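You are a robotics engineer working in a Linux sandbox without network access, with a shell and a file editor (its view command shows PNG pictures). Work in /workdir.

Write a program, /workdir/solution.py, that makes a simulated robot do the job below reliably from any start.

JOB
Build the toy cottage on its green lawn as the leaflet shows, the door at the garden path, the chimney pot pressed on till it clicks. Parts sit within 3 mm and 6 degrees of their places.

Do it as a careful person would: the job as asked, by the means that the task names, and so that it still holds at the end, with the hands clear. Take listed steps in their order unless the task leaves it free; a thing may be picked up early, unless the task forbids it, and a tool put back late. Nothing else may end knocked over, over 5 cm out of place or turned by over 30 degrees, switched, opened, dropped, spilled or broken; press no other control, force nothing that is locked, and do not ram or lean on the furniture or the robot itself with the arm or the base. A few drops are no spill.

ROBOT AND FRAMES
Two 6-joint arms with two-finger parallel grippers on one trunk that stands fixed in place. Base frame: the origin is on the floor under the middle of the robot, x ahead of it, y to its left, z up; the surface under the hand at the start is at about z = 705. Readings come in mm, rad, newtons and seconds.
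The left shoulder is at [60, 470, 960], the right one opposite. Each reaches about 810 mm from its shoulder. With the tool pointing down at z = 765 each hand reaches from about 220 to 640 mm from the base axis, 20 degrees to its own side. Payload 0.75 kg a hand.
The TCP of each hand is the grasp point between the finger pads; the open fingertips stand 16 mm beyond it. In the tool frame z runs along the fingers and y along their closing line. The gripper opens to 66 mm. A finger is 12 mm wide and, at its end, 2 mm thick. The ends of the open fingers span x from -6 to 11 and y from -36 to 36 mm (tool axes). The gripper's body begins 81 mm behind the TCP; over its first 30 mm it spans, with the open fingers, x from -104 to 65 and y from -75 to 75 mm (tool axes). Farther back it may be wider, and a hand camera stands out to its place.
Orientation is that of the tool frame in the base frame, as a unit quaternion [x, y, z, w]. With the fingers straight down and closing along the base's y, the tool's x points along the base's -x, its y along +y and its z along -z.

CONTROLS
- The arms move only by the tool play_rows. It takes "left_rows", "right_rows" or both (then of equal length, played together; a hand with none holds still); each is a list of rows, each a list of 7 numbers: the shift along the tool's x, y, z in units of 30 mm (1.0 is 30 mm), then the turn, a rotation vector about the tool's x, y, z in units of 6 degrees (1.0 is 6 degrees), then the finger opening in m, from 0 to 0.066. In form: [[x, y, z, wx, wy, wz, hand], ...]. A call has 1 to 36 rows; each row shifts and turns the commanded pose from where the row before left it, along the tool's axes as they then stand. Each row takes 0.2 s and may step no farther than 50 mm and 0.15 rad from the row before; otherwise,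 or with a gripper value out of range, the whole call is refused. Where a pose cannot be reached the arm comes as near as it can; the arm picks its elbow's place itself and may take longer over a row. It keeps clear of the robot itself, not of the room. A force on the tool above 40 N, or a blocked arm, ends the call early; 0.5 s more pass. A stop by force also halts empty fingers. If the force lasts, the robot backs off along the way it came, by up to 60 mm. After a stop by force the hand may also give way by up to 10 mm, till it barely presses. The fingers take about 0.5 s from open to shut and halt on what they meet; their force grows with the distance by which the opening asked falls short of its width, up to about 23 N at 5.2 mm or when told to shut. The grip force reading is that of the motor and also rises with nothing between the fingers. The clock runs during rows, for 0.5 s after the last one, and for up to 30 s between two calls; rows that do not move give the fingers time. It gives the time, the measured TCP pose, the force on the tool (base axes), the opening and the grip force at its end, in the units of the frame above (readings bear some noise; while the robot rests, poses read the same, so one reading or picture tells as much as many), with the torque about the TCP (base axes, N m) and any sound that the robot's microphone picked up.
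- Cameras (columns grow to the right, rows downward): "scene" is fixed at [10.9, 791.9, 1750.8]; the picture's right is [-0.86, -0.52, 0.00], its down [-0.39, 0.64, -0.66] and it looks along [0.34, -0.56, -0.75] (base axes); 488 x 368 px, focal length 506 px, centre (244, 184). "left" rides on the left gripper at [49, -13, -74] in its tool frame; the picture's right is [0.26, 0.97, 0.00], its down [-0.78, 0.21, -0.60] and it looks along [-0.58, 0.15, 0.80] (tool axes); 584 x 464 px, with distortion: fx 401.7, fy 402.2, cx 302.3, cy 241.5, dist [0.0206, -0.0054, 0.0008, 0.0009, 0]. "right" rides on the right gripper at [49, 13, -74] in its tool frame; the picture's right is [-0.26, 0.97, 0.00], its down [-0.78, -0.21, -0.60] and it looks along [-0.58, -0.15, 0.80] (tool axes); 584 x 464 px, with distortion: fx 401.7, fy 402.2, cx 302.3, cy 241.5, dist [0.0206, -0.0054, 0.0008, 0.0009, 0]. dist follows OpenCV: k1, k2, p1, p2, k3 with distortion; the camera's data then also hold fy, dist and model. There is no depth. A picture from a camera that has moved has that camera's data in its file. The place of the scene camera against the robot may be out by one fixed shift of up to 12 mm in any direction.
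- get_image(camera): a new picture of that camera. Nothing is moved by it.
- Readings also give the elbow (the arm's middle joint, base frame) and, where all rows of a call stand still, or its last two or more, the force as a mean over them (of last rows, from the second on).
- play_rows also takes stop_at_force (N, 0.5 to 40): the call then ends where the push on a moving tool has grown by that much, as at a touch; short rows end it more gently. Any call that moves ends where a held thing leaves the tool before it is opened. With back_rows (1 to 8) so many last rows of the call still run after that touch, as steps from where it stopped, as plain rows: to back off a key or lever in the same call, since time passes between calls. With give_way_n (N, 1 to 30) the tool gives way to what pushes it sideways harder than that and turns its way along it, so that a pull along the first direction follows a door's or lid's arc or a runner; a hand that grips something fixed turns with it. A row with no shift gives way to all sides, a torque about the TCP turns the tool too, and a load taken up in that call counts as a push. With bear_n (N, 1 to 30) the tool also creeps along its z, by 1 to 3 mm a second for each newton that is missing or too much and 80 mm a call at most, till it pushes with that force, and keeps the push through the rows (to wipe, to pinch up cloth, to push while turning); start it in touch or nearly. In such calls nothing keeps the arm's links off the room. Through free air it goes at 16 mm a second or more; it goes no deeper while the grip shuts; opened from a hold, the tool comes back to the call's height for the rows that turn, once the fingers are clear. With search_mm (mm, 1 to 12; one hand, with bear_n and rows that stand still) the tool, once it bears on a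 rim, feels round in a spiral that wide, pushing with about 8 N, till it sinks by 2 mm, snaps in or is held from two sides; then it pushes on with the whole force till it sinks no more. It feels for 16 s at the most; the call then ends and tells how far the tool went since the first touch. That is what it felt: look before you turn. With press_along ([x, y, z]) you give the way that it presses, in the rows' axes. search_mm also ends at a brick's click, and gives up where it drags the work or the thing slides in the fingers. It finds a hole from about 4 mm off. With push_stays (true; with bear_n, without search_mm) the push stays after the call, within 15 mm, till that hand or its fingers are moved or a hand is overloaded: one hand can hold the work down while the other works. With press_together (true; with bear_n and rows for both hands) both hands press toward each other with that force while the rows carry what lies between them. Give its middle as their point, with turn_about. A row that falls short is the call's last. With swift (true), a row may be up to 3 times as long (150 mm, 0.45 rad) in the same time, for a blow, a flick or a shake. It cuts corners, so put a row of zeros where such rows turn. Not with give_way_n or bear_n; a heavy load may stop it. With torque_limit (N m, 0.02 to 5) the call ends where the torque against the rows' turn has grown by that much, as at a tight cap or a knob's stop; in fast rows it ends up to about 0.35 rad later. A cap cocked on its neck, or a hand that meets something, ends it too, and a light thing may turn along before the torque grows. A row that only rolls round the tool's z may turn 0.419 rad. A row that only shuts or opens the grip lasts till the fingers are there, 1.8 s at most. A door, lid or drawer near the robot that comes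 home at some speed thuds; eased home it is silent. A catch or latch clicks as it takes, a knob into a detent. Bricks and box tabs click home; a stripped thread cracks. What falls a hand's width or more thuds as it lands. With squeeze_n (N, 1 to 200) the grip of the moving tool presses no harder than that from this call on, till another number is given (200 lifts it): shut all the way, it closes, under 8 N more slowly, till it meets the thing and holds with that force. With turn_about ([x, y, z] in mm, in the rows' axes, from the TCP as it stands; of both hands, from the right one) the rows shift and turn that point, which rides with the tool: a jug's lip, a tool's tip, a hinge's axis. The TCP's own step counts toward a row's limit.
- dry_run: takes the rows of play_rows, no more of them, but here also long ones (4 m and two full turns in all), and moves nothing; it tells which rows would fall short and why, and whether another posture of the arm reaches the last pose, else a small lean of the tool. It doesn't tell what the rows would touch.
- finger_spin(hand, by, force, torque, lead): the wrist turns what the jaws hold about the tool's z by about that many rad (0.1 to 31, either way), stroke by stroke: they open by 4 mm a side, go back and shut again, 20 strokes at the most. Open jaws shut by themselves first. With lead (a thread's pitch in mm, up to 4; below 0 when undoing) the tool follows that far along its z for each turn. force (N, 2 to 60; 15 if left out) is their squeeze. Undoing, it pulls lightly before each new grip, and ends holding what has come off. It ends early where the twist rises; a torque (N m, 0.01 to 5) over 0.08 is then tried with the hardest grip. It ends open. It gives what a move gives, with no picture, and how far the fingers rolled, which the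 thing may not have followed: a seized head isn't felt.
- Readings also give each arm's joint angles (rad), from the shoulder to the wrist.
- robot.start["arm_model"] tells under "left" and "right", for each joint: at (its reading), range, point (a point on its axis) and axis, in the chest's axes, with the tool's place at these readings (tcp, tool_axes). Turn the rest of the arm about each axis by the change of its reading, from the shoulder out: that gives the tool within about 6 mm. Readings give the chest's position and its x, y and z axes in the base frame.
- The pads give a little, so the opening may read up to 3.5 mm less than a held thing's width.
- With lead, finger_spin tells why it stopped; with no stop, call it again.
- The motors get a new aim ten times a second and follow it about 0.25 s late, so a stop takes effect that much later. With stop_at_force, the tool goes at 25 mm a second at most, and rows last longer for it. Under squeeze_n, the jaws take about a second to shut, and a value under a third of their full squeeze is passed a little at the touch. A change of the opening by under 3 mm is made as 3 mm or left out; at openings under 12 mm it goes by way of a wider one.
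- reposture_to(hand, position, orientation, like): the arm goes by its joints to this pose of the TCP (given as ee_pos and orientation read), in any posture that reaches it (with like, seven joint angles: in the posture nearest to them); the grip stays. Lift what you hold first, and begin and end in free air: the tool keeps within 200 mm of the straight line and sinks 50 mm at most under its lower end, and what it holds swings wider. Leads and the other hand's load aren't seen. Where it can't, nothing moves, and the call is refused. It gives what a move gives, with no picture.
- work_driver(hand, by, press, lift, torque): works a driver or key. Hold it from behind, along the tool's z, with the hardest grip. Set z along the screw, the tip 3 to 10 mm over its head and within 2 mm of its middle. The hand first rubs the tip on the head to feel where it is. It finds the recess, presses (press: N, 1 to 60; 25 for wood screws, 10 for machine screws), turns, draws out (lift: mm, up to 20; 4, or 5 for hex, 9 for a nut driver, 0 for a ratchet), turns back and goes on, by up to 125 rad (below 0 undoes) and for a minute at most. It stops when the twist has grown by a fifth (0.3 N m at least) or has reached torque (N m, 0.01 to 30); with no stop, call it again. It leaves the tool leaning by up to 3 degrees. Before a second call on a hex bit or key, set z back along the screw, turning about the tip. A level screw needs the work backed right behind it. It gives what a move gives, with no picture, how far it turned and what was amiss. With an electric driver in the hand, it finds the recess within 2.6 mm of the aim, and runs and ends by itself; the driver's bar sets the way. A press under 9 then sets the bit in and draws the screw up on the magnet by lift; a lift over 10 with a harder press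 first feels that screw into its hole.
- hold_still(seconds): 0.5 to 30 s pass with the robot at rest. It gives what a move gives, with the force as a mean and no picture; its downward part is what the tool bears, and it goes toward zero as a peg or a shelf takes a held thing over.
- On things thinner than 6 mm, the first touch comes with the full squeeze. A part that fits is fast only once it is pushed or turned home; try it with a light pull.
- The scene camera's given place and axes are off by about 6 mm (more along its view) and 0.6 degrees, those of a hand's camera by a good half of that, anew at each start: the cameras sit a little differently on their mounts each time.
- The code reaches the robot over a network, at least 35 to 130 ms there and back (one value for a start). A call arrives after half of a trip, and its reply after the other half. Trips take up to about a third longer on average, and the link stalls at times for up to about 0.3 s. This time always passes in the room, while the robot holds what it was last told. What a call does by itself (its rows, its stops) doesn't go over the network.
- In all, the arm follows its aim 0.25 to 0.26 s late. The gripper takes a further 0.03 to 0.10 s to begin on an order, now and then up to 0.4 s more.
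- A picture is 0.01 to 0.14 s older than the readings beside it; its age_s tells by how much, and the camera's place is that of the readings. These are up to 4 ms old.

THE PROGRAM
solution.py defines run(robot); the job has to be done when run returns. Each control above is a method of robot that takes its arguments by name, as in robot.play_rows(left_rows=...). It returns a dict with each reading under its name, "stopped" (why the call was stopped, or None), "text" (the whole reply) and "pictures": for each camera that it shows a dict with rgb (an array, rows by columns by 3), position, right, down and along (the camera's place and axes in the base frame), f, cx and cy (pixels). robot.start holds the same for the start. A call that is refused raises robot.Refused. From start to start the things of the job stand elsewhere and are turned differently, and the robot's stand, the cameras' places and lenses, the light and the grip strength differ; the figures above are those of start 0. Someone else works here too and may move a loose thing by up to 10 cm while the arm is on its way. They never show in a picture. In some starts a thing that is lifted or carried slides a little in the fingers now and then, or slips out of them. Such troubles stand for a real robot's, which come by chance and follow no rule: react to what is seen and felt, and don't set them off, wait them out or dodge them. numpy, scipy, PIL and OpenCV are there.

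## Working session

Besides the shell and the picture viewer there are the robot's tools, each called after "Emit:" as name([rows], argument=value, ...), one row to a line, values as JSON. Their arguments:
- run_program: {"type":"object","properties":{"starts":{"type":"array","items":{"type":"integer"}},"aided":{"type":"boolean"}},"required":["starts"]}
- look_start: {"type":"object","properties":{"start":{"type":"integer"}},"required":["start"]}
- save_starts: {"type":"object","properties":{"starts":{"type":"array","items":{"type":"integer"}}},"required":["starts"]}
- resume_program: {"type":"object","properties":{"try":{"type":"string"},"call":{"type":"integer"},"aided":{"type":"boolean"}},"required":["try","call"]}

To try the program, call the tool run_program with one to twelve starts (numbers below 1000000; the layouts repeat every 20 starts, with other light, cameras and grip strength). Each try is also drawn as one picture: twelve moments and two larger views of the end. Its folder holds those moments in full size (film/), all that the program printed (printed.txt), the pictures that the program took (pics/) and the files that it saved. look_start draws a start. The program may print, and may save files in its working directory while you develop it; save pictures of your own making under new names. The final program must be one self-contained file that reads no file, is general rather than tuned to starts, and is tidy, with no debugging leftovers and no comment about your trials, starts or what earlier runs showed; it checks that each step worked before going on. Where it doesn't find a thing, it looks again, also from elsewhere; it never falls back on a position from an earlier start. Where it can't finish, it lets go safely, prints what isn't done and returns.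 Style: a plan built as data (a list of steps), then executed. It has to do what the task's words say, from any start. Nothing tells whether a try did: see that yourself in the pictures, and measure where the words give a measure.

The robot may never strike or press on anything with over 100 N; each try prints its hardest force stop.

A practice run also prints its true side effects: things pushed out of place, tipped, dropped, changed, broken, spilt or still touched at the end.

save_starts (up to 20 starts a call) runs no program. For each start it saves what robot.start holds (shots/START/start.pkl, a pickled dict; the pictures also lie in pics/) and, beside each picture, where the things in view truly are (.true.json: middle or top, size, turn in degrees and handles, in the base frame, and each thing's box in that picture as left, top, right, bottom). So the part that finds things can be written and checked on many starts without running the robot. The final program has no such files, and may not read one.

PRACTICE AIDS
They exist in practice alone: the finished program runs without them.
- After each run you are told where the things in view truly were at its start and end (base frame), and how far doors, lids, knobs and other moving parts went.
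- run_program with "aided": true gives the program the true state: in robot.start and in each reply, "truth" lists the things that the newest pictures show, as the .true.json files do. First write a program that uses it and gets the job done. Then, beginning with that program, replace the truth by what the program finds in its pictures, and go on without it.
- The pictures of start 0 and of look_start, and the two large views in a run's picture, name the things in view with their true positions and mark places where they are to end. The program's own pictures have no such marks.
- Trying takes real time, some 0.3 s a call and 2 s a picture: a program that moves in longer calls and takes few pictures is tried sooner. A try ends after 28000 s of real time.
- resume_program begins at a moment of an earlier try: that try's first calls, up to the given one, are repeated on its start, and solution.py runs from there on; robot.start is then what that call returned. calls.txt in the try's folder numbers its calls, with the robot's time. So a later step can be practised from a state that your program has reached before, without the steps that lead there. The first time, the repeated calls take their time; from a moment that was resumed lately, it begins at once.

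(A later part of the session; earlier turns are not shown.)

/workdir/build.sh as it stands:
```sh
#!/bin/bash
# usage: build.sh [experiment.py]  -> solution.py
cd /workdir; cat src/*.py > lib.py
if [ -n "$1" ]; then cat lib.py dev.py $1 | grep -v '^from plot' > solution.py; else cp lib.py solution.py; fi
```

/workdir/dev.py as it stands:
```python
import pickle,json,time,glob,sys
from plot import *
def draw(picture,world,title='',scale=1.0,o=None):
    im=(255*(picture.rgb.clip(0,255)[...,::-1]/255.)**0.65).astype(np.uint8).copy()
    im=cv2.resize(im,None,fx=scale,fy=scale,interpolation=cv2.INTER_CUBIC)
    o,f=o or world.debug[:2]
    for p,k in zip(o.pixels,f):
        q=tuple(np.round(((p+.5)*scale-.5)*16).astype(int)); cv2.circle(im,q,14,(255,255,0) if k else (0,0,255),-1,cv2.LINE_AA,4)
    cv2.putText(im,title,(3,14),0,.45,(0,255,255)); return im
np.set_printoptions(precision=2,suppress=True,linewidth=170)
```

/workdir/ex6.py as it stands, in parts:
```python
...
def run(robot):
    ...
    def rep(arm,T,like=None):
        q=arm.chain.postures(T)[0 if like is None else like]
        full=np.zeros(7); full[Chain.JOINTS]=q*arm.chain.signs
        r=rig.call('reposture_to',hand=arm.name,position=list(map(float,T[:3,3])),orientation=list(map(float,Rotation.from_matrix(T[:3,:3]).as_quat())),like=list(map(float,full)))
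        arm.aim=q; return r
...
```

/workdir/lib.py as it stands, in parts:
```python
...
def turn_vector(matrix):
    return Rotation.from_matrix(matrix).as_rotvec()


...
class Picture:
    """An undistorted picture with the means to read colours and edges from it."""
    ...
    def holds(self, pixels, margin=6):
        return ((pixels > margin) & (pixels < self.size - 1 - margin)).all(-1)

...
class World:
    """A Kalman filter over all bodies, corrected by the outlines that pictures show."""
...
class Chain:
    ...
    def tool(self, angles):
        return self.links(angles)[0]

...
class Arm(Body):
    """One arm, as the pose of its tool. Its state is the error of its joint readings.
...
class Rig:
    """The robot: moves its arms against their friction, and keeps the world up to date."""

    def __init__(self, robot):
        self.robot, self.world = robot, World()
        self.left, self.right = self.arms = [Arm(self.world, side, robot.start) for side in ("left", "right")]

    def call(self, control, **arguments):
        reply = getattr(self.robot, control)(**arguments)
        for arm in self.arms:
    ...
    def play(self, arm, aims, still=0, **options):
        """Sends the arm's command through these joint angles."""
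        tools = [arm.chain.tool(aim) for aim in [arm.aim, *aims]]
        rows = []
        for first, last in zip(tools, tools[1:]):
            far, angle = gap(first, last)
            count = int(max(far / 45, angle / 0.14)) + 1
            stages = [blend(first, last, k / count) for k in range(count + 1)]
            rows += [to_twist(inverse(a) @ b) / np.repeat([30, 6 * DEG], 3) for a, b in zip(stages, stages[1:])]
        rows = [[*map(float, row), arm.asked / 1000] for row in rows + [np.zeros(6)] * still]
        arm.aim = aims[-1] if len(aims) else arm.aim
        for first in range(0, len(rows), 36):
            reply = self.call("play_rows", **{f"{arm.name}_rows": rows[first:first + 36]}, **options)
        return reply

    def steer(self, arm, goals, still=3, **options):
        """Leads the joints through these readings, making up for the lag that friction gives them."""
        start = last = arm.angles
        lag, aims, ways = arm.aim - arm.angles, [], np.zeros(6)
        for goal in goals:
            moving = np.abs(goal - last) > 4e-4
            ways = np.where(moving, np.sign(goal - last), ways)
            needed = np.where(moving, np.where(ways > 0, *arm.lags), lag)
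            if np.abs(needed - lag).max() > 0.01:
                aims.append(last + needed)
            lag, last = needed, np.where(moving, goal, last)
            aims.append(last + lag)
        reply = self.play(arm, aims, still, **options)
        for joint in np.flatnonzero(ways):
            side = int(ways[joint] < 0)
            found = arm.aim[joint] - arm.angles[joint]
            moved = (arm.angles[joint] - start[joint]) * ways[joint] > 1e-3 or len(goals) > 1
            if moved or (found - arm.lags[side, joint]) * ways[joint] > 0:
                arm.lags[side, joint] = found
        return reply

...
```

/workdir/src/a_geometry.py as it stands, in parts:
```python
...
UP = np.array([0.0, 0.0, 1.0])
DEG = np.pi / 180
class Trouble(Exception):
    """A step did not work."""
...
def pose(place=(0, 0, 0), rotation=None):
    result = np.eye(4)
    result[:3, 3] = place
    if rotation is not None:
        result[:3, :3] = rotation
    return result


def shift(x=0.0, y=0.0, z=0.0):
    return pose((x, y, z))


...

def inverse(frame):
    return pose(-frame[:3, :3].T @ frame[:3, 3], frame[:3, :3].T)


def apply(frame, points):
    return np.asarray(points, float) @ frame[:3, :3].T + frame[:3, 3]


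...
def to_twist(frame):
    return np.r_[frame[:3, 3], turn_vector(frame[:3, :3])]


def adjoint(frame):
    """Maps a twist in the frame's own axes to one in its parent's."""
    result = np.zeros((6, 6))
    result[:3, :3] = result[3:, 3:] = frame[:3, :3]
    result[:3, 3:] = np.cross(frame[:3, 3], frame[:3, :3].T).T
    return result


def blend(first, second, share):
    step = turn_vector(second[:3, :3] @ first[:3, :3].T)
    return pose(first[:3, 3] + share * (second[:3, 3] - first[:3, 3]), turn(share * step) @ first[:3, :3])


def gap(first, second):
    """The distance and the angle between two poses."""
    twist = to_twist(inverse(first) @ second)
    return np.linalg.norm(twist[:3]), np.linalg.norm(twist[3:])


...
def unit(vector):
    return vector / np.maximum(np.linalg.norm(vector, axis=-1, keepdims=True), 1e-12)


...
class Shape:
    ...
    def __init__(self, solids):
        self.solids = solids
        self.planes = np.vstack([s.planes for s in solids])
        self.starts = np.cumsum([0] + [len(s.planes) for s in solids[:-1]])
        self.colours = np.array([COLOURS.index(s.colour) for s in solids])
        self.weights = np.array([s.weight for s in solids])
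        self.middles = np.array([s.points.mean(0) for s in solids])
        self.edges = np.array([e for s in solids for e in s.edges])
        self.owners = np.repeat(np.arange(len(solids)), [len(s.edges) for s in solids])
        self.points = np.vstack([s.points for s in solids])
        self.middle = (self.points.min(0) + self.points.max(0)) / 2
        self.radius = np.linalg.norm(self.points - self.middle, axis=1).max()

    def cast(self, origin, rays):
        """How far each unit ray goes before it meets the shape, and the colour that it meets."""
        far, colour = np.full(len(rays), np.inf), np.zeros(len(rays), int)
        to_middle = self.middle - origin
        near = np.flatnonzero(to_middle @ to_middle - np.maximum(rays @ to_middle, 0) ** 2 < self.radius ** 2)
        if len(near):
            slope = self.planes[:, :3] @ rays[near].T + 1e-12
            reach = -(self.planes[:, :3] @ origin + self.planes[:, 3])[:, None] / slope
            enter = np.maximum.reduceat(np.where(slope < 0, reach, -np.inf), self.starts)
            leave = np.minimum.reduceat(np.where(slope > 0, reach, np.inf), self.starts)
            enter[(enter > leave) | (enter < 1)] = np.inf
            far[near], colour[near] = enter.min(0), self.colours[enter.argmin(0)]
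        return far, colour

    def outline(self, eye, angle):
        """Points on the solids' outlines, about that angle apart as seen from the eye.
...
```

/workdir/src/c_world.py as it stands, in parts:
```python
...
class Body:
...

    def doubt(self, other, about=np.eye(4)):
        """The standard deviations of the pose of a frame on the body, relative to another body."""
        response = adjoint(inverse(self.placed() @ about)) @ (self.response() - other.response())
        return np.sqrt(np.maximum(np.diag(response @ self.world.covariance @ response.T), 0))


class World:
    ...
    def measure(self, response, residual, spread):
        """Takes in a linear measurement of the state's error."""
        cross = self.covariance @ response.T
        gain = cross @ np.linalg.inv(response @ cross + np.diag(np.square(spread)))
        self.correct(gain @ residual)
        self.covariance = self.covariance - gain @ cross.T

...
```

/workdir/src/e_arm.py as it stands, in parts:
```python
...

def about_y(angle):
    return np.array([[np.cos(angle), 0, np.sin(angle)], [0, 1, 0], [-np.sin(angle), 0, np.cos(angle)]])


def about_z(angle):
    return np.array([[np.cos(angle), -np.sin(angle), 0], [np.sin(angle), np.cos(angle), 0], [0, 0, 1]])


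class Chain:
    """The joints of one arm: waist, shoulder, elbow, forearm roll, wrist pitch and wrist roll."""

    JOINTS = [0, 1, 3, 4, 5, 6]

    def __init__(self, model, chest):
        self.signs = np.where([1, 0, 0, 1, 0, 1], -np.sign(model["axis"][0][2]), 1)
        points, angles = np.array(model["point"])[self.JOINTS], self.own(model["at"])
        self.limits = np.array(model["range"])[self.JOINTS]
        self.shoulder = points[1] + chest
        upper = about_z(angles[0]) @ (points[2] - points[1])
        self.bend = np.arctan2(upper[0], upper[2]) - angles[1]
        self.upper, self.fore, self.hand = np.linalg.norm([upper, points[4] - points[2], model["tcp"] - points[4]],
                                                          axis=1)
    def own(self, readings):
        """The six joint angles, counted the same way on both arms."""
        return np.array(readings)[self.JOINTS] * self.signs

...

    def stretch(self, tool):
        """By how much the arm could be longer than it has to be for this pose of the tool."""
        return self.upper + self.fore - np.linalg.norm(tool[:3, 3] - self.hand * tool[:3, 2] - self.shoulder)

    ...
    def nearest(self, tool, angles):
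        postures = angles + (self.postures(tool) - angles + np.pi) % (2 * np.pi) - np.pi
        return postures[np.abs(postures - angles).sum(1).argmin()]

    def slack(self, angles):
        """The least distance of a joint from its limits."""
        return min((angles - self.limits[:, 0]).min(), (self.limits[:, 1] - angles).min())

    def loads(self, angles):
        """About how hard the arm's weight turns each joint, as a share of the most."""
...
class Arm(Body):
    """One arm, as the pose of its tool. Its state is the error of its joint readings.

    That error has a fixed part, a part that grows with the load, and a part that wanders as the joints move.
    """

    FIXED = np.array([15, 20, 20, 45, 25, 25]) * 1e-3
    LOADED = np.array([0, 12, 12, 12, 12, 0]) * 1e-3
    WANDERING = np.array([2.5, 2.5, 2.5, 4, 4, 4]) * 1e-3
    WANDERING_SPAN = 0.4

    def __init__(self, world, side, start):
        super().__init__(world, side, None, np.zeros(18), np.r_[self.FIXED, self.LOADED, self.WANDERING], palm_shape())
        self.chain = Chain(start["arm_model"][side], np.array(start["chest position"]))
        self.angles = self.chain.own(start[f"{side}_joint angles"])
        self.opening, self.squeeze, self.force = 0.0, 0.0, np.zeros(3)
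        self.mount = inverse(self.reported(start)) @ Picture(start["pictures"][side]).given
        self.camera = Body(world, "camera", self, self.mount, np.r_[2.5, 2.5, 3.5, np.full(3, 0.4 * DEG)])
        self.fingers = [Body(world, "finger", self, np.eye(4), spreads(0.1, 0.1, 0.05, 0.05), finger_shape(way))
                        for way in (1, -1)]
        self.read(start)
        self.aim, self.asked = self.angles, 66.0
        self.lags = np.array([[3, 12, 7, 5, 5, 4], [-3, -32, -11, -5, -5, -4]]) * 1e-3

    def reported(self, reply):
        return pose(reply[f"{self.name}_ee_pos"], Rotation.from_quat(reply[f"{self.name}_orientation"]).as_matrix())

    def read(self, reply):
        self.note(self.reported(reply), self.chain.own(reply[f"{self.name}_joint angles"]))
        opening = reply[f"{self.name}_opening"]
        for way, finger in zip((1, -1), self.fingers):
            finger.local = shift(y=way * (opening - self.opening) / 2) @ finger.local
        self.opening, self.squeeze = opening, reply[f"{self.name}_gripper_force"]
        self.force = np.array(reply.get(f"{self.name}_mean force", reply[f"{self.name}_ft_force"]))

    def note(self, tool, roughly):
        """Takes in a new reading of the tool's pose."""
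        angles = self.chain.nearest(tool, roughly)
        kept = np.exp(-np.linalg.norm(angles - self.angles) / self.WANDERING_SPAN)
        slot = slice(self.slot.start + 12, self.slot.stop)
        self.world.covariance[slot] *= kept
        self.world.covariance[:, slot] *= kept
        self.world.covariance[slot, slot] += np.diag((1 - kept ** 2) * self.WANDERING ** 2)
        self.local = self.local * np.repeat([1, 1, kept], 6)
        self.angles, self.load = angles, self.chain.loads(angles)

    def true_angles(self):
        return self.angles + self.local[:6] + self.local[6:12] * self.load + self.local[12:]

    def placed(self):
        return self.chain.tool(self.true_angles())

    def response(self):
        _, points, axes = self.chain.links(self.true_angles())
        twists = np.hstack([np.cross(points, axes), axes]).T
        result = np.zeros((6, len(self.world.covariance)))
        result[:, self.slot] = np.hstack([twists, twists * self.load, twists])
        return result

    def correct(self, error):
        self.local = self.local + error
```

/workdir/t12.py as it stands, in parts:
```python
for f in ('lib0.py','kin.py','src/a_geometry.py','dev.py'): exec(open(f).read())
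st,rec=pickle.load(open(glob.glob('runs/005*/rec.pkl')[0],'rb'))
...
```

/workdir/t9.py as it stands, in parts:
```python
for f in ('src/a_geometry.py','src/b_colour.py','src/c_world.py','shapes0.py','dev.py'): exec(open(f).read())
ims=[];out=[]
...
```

View /workdir/v/m1.png

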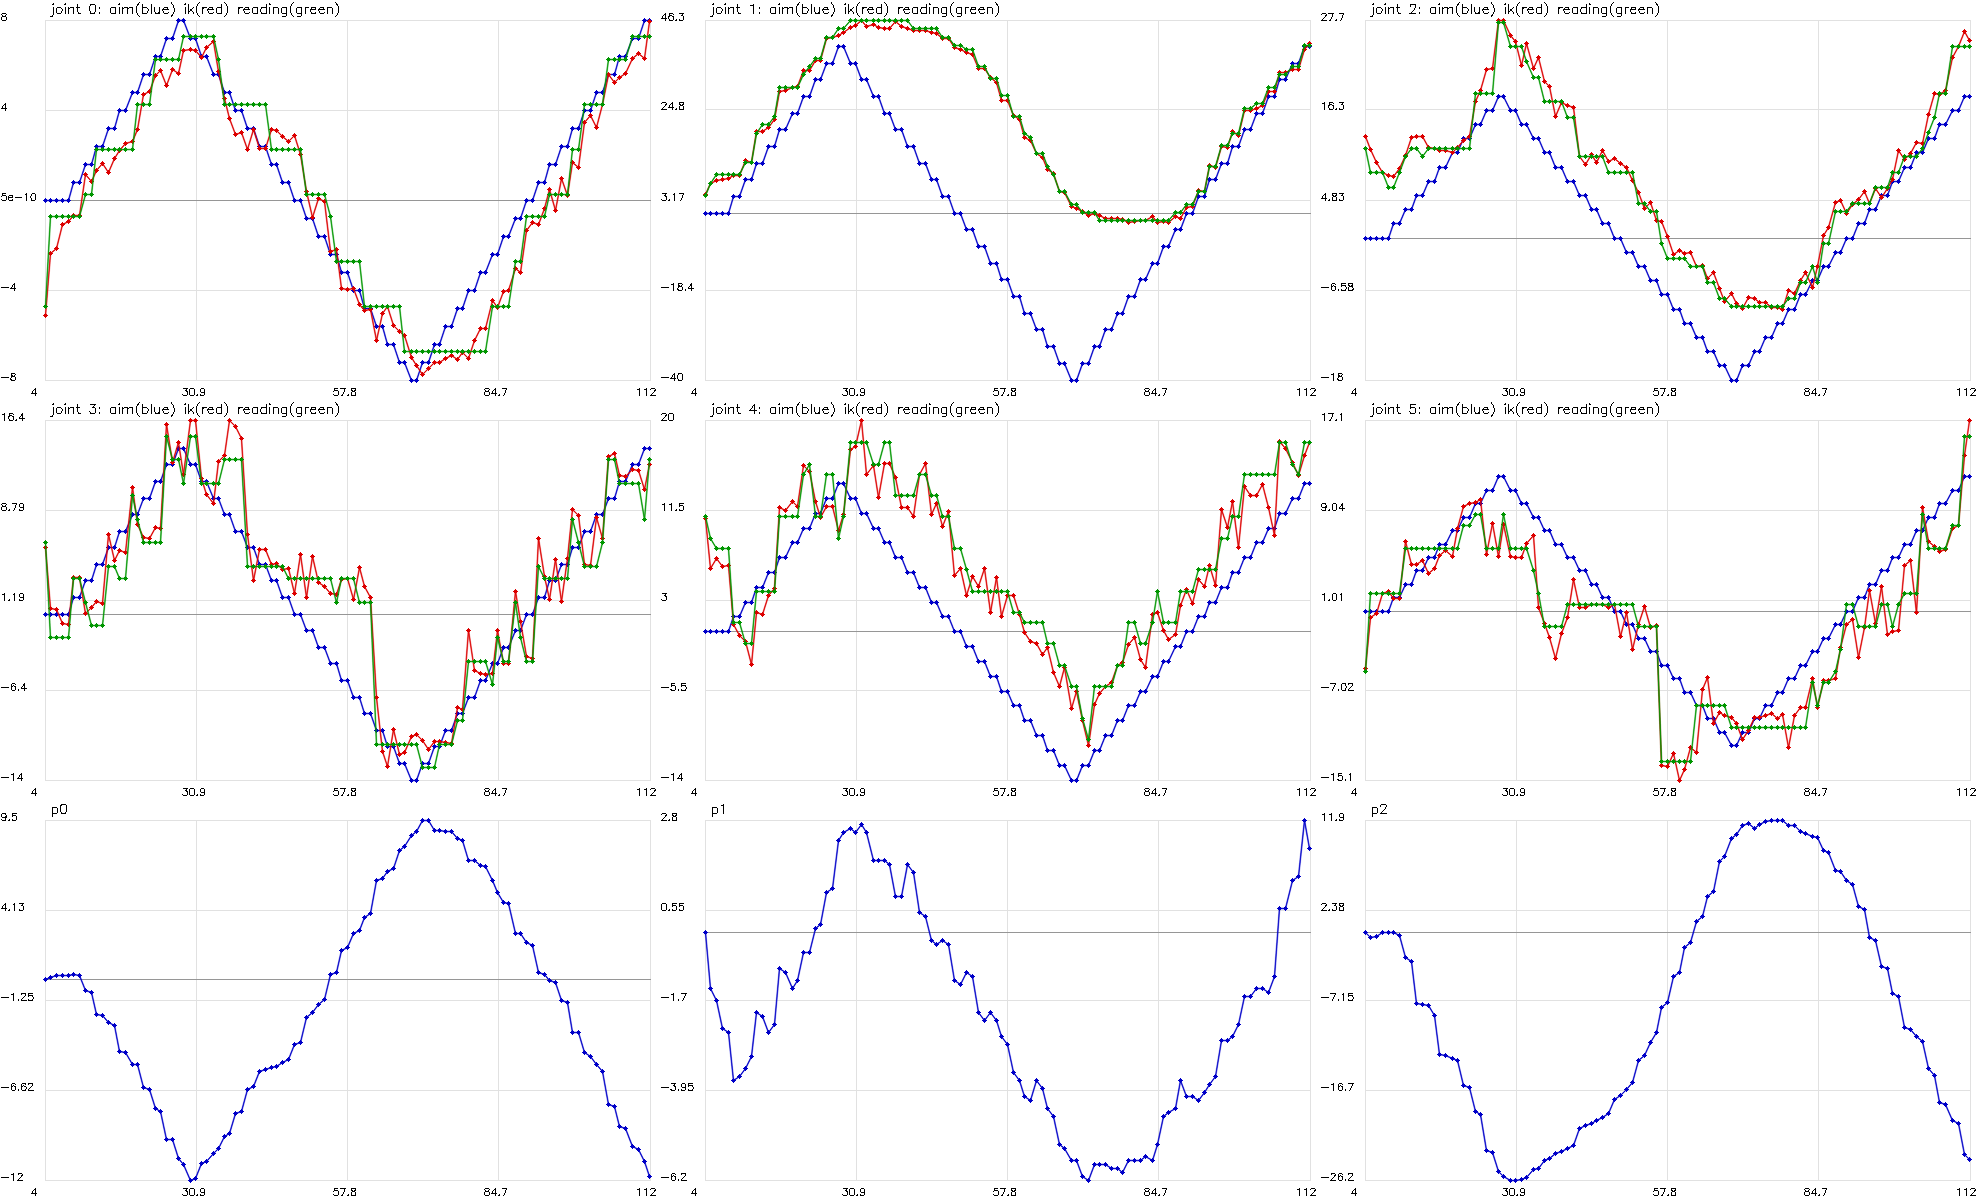

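```bash
cd /workdir; cat ex4.py | head -30; cat > t19.py <<'E'
from fit import *
R=pickle.load(open('runs/007_start1/rec.pkl','rb'))
t,aim,q,qr,p,o,el=[np.array([r[i] for r in R]) for i in range(1,8)]
st=pickle.load(open('shots/1/start.pkl','rb')); w=World(); L=Arm(w,'left',st)
print('ik-read mean/std',((q-qr)*1e3).mean(0),((q-qr)*1e3).std(0))
d=np.array([L.chain.tool(a)[:3,3] for a in qr])-p; print('fk(read)-pos',d.mean(0),d.std(0))
d=np.array([turn_vector(L.chain.tool(a)[:3,:3]@Rotation.from_quat(b).as_matrix().T) for a,b in zip(qr,o)])*1e3; print('rot',d.mean(0),d.std(0))
print('rest moves pos',(p[6::2]-p[5::2]).std(0),'joint',((qr[6::2]-qr[5::2])*1e3).std(0))
print(np.unique(np.round(np.diff(np.unique(qr[:,1]))*1e3,1)),np.unique(qr[:,0]),np.unique(qr[:,5]))
print(el[:12]); print(p[:12]); print(o[:12]*1e3)
E
python3 t19.py; python3 - <<'E'
import pickle
R=pickle.load(open('/workdir/runs/005_start2/rec.pkl','rb')); print(type(R),len(R)); r=R[1] if isinstance(R,tuple) else R; print(len(r),[type(x) for x in r[0]]); print(str(r[0])[:600])
E
```

```text
def run(robot):
    A={h:Arm(robot,h) for h in ('left','right')}
    C={h:Chain(robot.start['arm_model'][h],np.array(robot.start['chest position'])) for h in A}
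    rec=[]
    h='left';a=A[h];c=C[h]
    A['right'].go([350,-300,1000],DOWN)
    a.go([400,80,850],Rz(-45)@Ry(10)@DOWN)
    q0,_=c.ik(a.p,a.R,np.array(a.last[h+'_joint angles'])[[0,1,3,4,5,6]])
    rec.append(('move',q0,a.last))
    for i in range(24): rec.append(('hold',q0,robot.hold_still(seconds=0.5)))
    for i in range(16): a.go(a.p); rec.append(('zero',q0,a.last))
    for dq in (0.03,-0.03,0.0):
        q=q0+dq*np.array([1,1.5,-1,1,1,1]); a.go(*c.fk(q)); rec.append(('move',q,a.last))
        for i in range(10): rec.append(('hold',q,robot.hold_still(seconds=0.5)))
    pickle.dump((robot.start,rec),open('rec.pkl','wb'))
ik-read mean/std [-0.4  -0.47  0.69  0.72 -0.78 -0.13] [0.7  0.65 1.17 1.3  1.43 1.44]
fk(read)-pos [-0.07 -0.1  -0.07] [0.3  0.3  0.41]
rot [ 0.81 -0.12 -0.6 ] [1.16 0.91 1.12]
rest moves pos [0.23 0.21 0.41] joint [0.53 0.71 0.81 1.32 0.8  1.2 ]
[1. 2.] [0.9  0.9  0.9  0.9  0.9  0.9  0.91 0.91 0.91] [-0.51 -0.51 -0.51 -0.5  -0.5  -0.5  -0.5  -0.5  -0.5  -0.49 -0.49 -0.49 -0.49 -0.48]
[[ 184.9  314.  1190.9]
 [ 184.9  313.  1191. ]
 [ 185.1  312.  1191. ]
 [ 184.9  311.8 1190.1]
 [ 184.9  311.8 1190.1]
 [ 184.9  311.8 1190.1]
 [ 184.9  311.8 1190.1]
 [ 185.   310.9 1190.1]
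 [ 185.   310.9 1190.1]
 [ 185.9  310.  1187.8]
 [ 185.9  310.  1187.8]
 [ 185.9  310.  1187.8]]
[[397.6  46.3 872.3]
 [397.7  44.9 871.8]
 [397.8  44.6 871.9]
 [397.8  43.9 872.3]
 [397.8  43.8 872.3]
 [397.9  42.6 872.3]
 [397.8  42.7 872. ]
 [396.9  42.9 869.6]
 [396.8  43.2 869.2]
 [395.5  44.3 864.8]
 [395.4  44.2 864.7]
 [395.   43.8 864.6]]
[[632. 753. -38. 181.]
 [632. 752. -37. 183.]
 [632. 752. -37. 183.]
 [632. 752. -37. 184.]
 [632. 752. -37. 184.]
 [631. 752. -39. 186.]
 [631. 752. -39. 186.]
 [631. 753. -38. 184.]
 [631. 752. -38. 184.]
 [632. 753. -37. 178.]
 [632. 753. -37. 178.]
 [631. 754. -39. 177.]]
<class 'tuple'> 2
74 [<class 'str'>, <class 'numpy.ndarray'>, <class 'dict'>]
('move', array([0.84947726, 0.82640801, 0.98954938, 0.01127443, 1.50052359,
       0.06145879]), {'stopped': None, 'text': "clock: 4.2\nleft_ee_pos: [399.6, 83.0, 851.5]\nleft_orientation: [0.376, 0.923, 0.036, -0.081]\nleft_ft_force: [-15.9, 17.7, -1.9]\nleft_moment: [-0.31, -0.19, 0.06]\nleft_opening: 66.0\nleft_gripper_force: 0.0\nleft_joint angles: [0.848, 0.815, 0.0, 1.005, 0.007, 1.497, 0.072]\nleft_elbow: [232.0, 276.1, 1122.0]\nright_ee_pos: [349.6, -297.5, 997.8]\nright_orientation: [0.002, 1.0, -0.001, -0.008]\nright_ft_force: [11.2, 7.4, 2.2]\nright_moment: [-0.09, 0.11, 0.03]\nrigh
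```

```bash
cd /workdir; python3 - <<'E'
s=open('src/a_geometry.py').read()
s=s.replace('''        self.radius = np.linalg.norm(self.points - self.middle, axis=1).max()
''','''        self.radius = np.linalg.norm(self.points - self.middle, axis=1).max()
        beads = np.vstack([np.linspace(a, b, int(np.linalg.norm(b - a) / 4) + 2) for a, b in self.edges[:, :2]])
        self.beads = beads[np.unique(np.round(beads / 7), axis=0, return_index=True)[1]]

    def distances(self, points):
        """About how far each point lies outside the shape."""
        return np.maximum.reduceat(self.planes[:, :3] @ points.T + self.planes[:, 3:], self.starts).min(0)

    def distance(self, other, placed, enough):
        """About how far another shape, placed so in this one's frame, is from it. It tells no more than enough."""
        least = enough
        if np.linalg.norm(apply(placed, other.middle) - self.middle) < self.radius + other.radius + enough:
            for one, beads in ((self, apply(placed, other.beads)), (other, apply(inverse(placed), self.beads))):
                beads = beads[((beads > one.low - enough) & (beads < one.high + enough)).all(1)]
                least = min(least, one.distances(beads).min()) if len(beads) else least
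        return least
''')
s=s.replace('''        self.middle = (self.points.min(0) + self.points.max(0)) / 2
''','''        self.low, self.high = self.points.min(0), self.points.max(0)
        self.middle = (self.low + self.high) / 2
''')
s=s.replace('''def inverse(frame):''','''def about_y(angle):
    return np.array([[np.cos(angle), 0, np.sin(angle)], [0, 1, 0], [-np.sin(angle), 0, np.cos(angle)]])


def about_z(angle):
    return np.array([[np.cos(angle), -np.sin(angle), 0], [np.sin(angle), np.cos(angle), 0], [0, 0, 1]])


def inverse(frame):''')
open('src/a_geometry.py','w').write(s)

s=open('src/c_world.py').read()
s=s.replace('''    def doubt(self, other''','''    def tie(self, other, about, target, spread):
        """Takes in that a frame on the body lies at the target, a pose that rides on the other body."""
        back = inverse(self.placed() @ about)
        response = self.response() - (other.response() if other else 0)
        self.world.measure(adjoint(back) @ response, to_twist(back @ target), spread)

    def doubt(self, other''')
open('src/c_world.py','w').write(s)

s=open('src/e_arm.py').read()
s=s[:s.index('def about_y')]+s[s.index('class Chain'):]
s=s.replace('''    def read(self, reply):
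        self.note(self.reported(reply), self.chain.own(reply[f"{self.name}_joint angles"]))
''','''    def read(self, reply):
        angles = self.chain.own(reply[f"{self.name}_joint angles"])
        tool = self.chain.tool(angles)
        weights = 1 / np.repeat([0.12, 1.1e-3], 3)
        rates = self.chain.rates(angles, tool) * weights[:, None]
        miss = to_twist(inverse(tool) @ self.reported(reply)) * weights
        self.note(angles + np.linalg.solve(rates.T @ rates + np.eye(6) / 0.6e-3 ** 2, rates.T @ miss))
''')
s=s.replace('''    def note(self, tool, roughly):
        """Takes in a new reading of the tool's pose."""
        angles = self.chain.nearest(tool, roughly)
''','''    def note(self, angles):
        """Takes in a new reading of the joints."""
''')
s=s.replace('''        _, points, axes = self.chain.links(self.true_angles())
        twists = np.hstack([np.cross(points, axes), axes]).T
''','''        twists = self.chain.rates(self.true_angles(), np.eye(4))
''')
s=s.replace('''    def stretch(self, tool):''','''    def rates(self, angles, frame):
        """The twist of the hand, in this frame, for a turn of each joint."""
        _, points, axes = self.links(angles)
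        return adjoint(inverse(frame)) @ np.hstack([np.cross(points, axes), axes]).T

    def stretch(self, tool):''')
s=s.replace('''        self.lags = np.array([[3, 12, 7, 5, 5, 4], [-3, -32, -11, -5, -5, -4]]) * 1e-3
''','''        self.learnt = np.zeros((2, 6))
        self.held = None
''')
s=s.replace('''    WANDERING_SPAN = 0.4
''','''    WANDERING_SPAN = 0.4
    LAG = np.array([[2, -3, 0, 3, 1, 3], [-2, -5, -5, -3, -4, -3]]) * 1e-3
    LAG_LOADED = np.array([[0, -2, 0, -3, -3, 0], [0, -48, -6, -3, -3, 0]]) * 1e-3
''')
s=s.replace('''    def true_angles(self):
        return self.angles + self.local[:6] + self.local[6:12] * self.load + self.local[12:]

    def placed(self):
        return self.chain.tool(self.true_angles())
''','''    def true_angles(self):
        return self.angles + self.local[:6] + self.local[6:12] * self.load + self.local[12:]

    def error_at(self, angles):
        """What the true angles will exceed the readings by, in about this posture."""
        kept = np.exp(-np.linalg.norm(angles - self.true_angles()) / self.WANDERING_SPAN)
        return self.local[:6] + self.local[6:12] * self.chain.loads(angles) + kept * self.local[12:]

    def lags(self, angles):
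        """How far the command has to lie beyond a joint to move it forward, and to move it back."""
        return self.LAG + self.LAG_LOADED * self.chain.loads(angles) + self.learnt

    def placed(self):
        return self.chain.tool(self.true_angles())
''')
open('src/e_arm.py','w').write(s)
E
cat > src/f_rig.py <<'E'


# ---------------------------------------------------------------- room to move

class Space:
    """The room that one arm has while everything else stands still."""

    ENOUGH = 30.0

    def __init__(self, rig, arm, without=(), grip=None, opening=None):
        """The grip is a part and the pose of the tool on it; by default, what the arm holds."""
        self.rig, self.arm, self.other = rig, arm, rig.other(arm)
        opening = arm.opening if opening is None else opening
        self.moving = [(arm.shape, np.eye(4), 4.0)]
        self.moving += [(finger.shape, shift(y=way * opening / 2), 0.0) for way, finger in zip((1, -1), arm.fingers)]
        part, tool = grip or (arm.held, arm.held and inverse(arm.held.local))
        self.carried = [(part.shape, inverse(tool), 0.0)] if part else []
        self.still = [(body.shape, inverse(body.placed()), 0.0) for body in rig.world.bodies
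                      if body.shape and body.root() not in rig.arms and body is not part and body not in without]
        self.theirs, self.their_links = [], np.zeros((0, 3))
        if self.other not in without:
            self.mind(self.other.true_angles())

    def mind(self, angles):
        """Keeps clear of the other arm in this posture, too."""
        back = self.other.placed() @ inverse(self.other.chain.tool(angles))
        self.theirs += [(body.shape, inverse(body.placed()) @ back, 22.0) for body in self.rig.world.bodies
                        if body.shape and body.root() is self.other]
        self.their_links = np.vstack([self.their_links, self.other.chain.beads(angles)])

    def clearance(self, angles, carrying=True):
        """The least distance, beyond what is wanted in any case, from the arm in this posture to anything."""
        tool, links = self.arm.chain.tool(angles), self.arm.chain.beads(angles)
        least = min(self.ENOUGH, self.rig.bounds(links[2:]).min() - Chain.THICKNESS)
        for shape, back, spare in self.still + self.theirs:
            least = min(least, shape.distances(apply(back, links)).min() - Chain.THICKNESS - spare)
        if len(self.their_links):
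            apart = np.linalg.norm(links[:, None] - self.their_links, axis=2).min()
            least = min(least, apart - 2 * Chain.THICKNESS - 22)
        for shape, local, own_spare in self.moving + (self.carried if carrying else []):
            placed = tool @ local
            least = min(least, self.rig.bounds(apply(placed, shape.points)).min() - own_spare)
            if len(self.their_links):
                least = min(least, shape.distances(apply(inverse(placed), self.their_links)).min() - Chain.THICKNESS - 22)
            for other, back, spare in self.still + self.theirs:
                if least > -5:
                    least = other.distance(shape, back @ placed, least + spare + own_spare + 5) - spare - own_spare \
                        if False else min(least, other.distance(shape, back @ placed, max(least, 0) + spare + own_spare)
                                          - spare - own_spare)
        return least

    def passable(self, first, last, margins):
        """Whether the joints can go evenly from one posture to the other, with the margins at its ends."""
        count = int(np.abs(last - first) @ (650, 650, 500, 300, 300, 120) / 30) + 2
        shares = np.arange(1, count) / count
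        for share in shares[np.argsort(np.abs(shares - 0.5) % 0.25)]:
            needed = min(18.0, margins[0] + 6 * share * count - 6, margins[1] + 6 * (1 - share) * count - 6)
            if self.clearance(first + share * (last - first)) < needed:
                return False
        return True

    def route(self, first, last):
        """Postures by which the arm gets from the first to the last one."""
        chain = self.arm.chain
        ends = [(posture, self.clearance(posture)) for posture in (first, last)]
        if self.passable(first, last, (ends[0][1], ends[1][1])):
            return [last]
        trees = [[(posture, margin, [posture])] for posture, margin in ends]
        for attempt in range(300):
            near, far = trees[attempt % 2], trees[1 - attempt % 2]
            start, margin, path = near[self.rig.world.random.integers(len(near))]
            tool = chain.tool(start)
            if attempt < 6:
                tool[:3, 3] += (40 + 25 * attempt) * (UP - 0.2 * unit(tool[:3, 3] - chain.shoulder))
                between = chain.nearest(tool, start)
            else:
                between = start + self.rig.world.random.random() * (far[0][0] - start) * self.rig.world.random.random(6)
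                between += self.rig.world.random.normal((0, -0.15, -0.05, 0, 0, 0), (0.15, 0.2, 0.2, 0.3, 0.3, 0.3))
            if chain.slack(between) < 0.05 or self.clearance(between) < 18 \
                    or not self.passable(start, between, (margin, 18)):
                continue
            near.append((between, 18, path + [between]))
            for end, end_margin, rest in far[:1] + far[1:][-3:]:
                if self.passable(between, end, (18, end_margin)):
                    whole = path + [between] + rest[::-1]
                    return (whole[::-1] if attempt % 2 else whole)[1:]
        raise Trouble(f"the {self.arm.name} arm finds no free way")


# ---------------------------------------------------------------- moving and looking

class Rig:
    """The robot: moves its arms against their friction, and keeps the world up to date."""

    def __init__(self, robot):
        self.robot, self.world = robot, World()
        self.left, self.right = self.arms = [Arm(self.world, side, robot.start) for side in ("left", "right")]
        self.table, self.back = 705.0, 480.0
        self.heard = ""

    def other(self, arm):
        return self.right if arm is self.left else self.left

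    def bounds(self, points):
        """How far points keep from the table, the robot's trunk and whatever stands behind the kit."""
        x, y, z = points.T
        behind = np.maximum(0.92 * (self.back - x) + 0.38 * (z - self.table), z - self.table - 290)
        return np.minimum.reduce([z - self.table, behind, np.maximum(x - 125, z - 1010)])

    def call(self, control, **arguments):
        reply = getattr(self.robot, control)(**arguments)
        for arm in self.arms:
            arm.read(reply)
        return reply

    def play(self, arm, aims, still=0, **options):
        """Sends the arm's command through these joint angles."""
        tools = [arm.chain.tool(aim) for aim in [arm.aim, *aims]]
        rows = []
        for first, last in zip(tools, tools[1:]):
            far, angle = gap(first, last)
            count = int(max(far / 45, angle / 0.14)) + 1
            stages = [blend(first, last, k / count) for k in range(count + 1)]
            rows += [to_twist(inverse(a) @ b) / np.repeat([30, 6 * DEG], 3) for a, b in zip(stages, stages[1:])]
        rows = [[*map(float, row), arm.asked / 1000] for row in rows + [np.zeros(6)] * still]
        arm.aim = aims[-1] if len(aims) else arm.aim
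        for first in range(0, len(rows), 36):
            reply = self.call("play_rows", **{f"{arm.name}_rows": rows[first:first + 36]}, **options)
        return reply

    def grip(self, arm, opening, **options):
        arm.asked = float(opening)
        return self.play(arm, [], 3, **options)

    def steer(self, arm, goals, still=1, **options):
        """Leads the joints through these readings, making up for the lag that friction gives them."""
        start = last = arm.angles
        lag, aims, ways = arm.aim - arm.angles, [], np.zeros(6)
        for goal in goals:
            moving = np.abs(goal - last) > 3e-4
            ways = np.where(moving, np.sign(goal - last), ways)
            needed = np.where(moving, np.where(ways > 0, *arm.lags(goal)), lag)
            if np.abs(needed - lag).max() > 0.012:
                aims.append(last + needed)
            lag, last = needed, np.where(moving, goal, last)
            aims.append(last + lag)
        reply = self.play(arm, aims, still, **options)
        lags = arm.lags(arm.angles)
        for joint in np.flatnonzero(ways):
            side = int(ways[joint] < 0)
            surplus = arm.aim[joint] - arm.angles[joint] - lags[side, joint]
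            if (arm.angles[joint] - start[joint]) * ways[joint] > 7e-4 or surplus * ways[joint] > 0:
                arm.learnt[side, joint] += (0.4, 0.6, 0.4, 0.25, 0.25, 0.25)[joint] * surplus
        return reply

    def travel(self, arm, posture):
        """Takes the arm to a posture through free air."""
        for stage in Space(self, arm).route(arm.true_angles(), posture):
            reading = stage - arm.error_at(stage)
            aim = reading + np.where(reading > arm.angles, *arm.lags(reading))
            tool, like = arm.chain.tool(aim), np.zeros(7)
            like[Chain.JOINTS] = aim * arm.chain.signs
            self.call("reposture_to", hand=arm.name, position=tool[:3, 3].tolist(), like=like.tolist(),
                      orientation=Rotation.from_matrix(tool[:3, :3]).as_quat().tolist())
            arm.aim = aim
        arm.learnt *= 0.7

    def glide(self, arm, target, about=np.eye(4), step=8.0, **options):
        """Moves a frame on the tool straight to the target."""
        posture = arm.true_angles()
        start = arm.chain.tool(posture) @ about
        far, angle = gap(start, target)
        count = int(max(far, 150 * angle) / step) + 1
        goals = []
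        for k in range(1, count + 1):
            posture = arm.chain.nearest(blend(start, target, k / count) @ inverse(about), posture)
            goals.append(posture - arm.error_at(posture))
        return self.steer(arm, goals, **options)

    def nudge(self, arm, target, about, loose):
        """One small move toward the target. The wrist, which moves by jerks, is used only where it is needed."""
        frame = arm.placed() @ about
        rates = arm.chain.rates(arm.true_angles(), frame) / loose[:, None]
        miss = to_twist(inverse(frame) @ target) / loose
        used = np.ones(6, bool)
        for _ in range(3):
            change = np.zeros(6)
            change[used] = np.linalg.solve(rates[:, used].T @ rates[:, used] + np.eye(used.sum()) / 0.04 ** 2,
                                           rates[:, used].T @ miss)
            used &= np.abs(change) > np.array([0.4, 0.6, 0.9, 4, 3.5, 5]) * 1e-3
        return self.steer(arm, [arm.angles + change * used])

    def hone(self, arm, target, about, loose, tries=6):
        """Nudges till a frame on the tool is at the target, within these bounds along its own axes."""
        for attempt in range(tries + 1):
            if (np.abs(to_twist(inverse(arm.placed() @ about) @ target)) < loose).all():
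                return True
            if attempt < tries:
                self.nudge(arm, target, about, loose)
        return False

    def picture(self, arm):
        picture = Picture(self.robot.get_image(camera=arm.name)["pictures"][arm.name])
        arm.note(arm.chain.nearest(picture.given @ inverse(arm.mount), arm.angles))
        return picture
E
python3 - <<'E'
s=open('/workdir/src/f_rig.py').read()
i=s.index("                if least > -5:"); j=s.index("        return least\n\n    def passable")
s=s[:i]+'''                if least > 0:
                    spare += own_spare
                    least = other.distance(shape, back @ placed, least + spare) - spare
'''+s[j:]
open('/workdir/src/f_rig.py','w').write(s)
s=open('/workdir/src/e_arm.py').read()
s=s.replace('''    JOINTS = [0, 1, 3, 4, 5, 6]
''','''    JOINTS = [0, 1, 3, 4, 5, 6]
    THICKNESS = 42.0
''')
s=s.replace('''    def rates(self''','''    def beads(self, angles):
        """Points along the upper arm and the forearm."""
        _, points, _ = self.links(angles)
        return np.vstack([np.linspace(points[1], points[2], 4)[2:], np.linspace(points[2], points[3], 7)[1:]])

    def rates(self''')
open('/workdir/src/e_arm.py','w').write(s)
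s=open('/workdir/src/c_world.py').read()
s=s.replace('''    def placed(self):
        return self.local if''','''    def root(self):
        return self if self.parent is None else self.parent.root()

    def placed(self):
        return self.local if''')
open('/workdir/src/c_world.py','w').write(s)
E
./build.sh; python3 -c "import lib"
```

```text
(no output)
```

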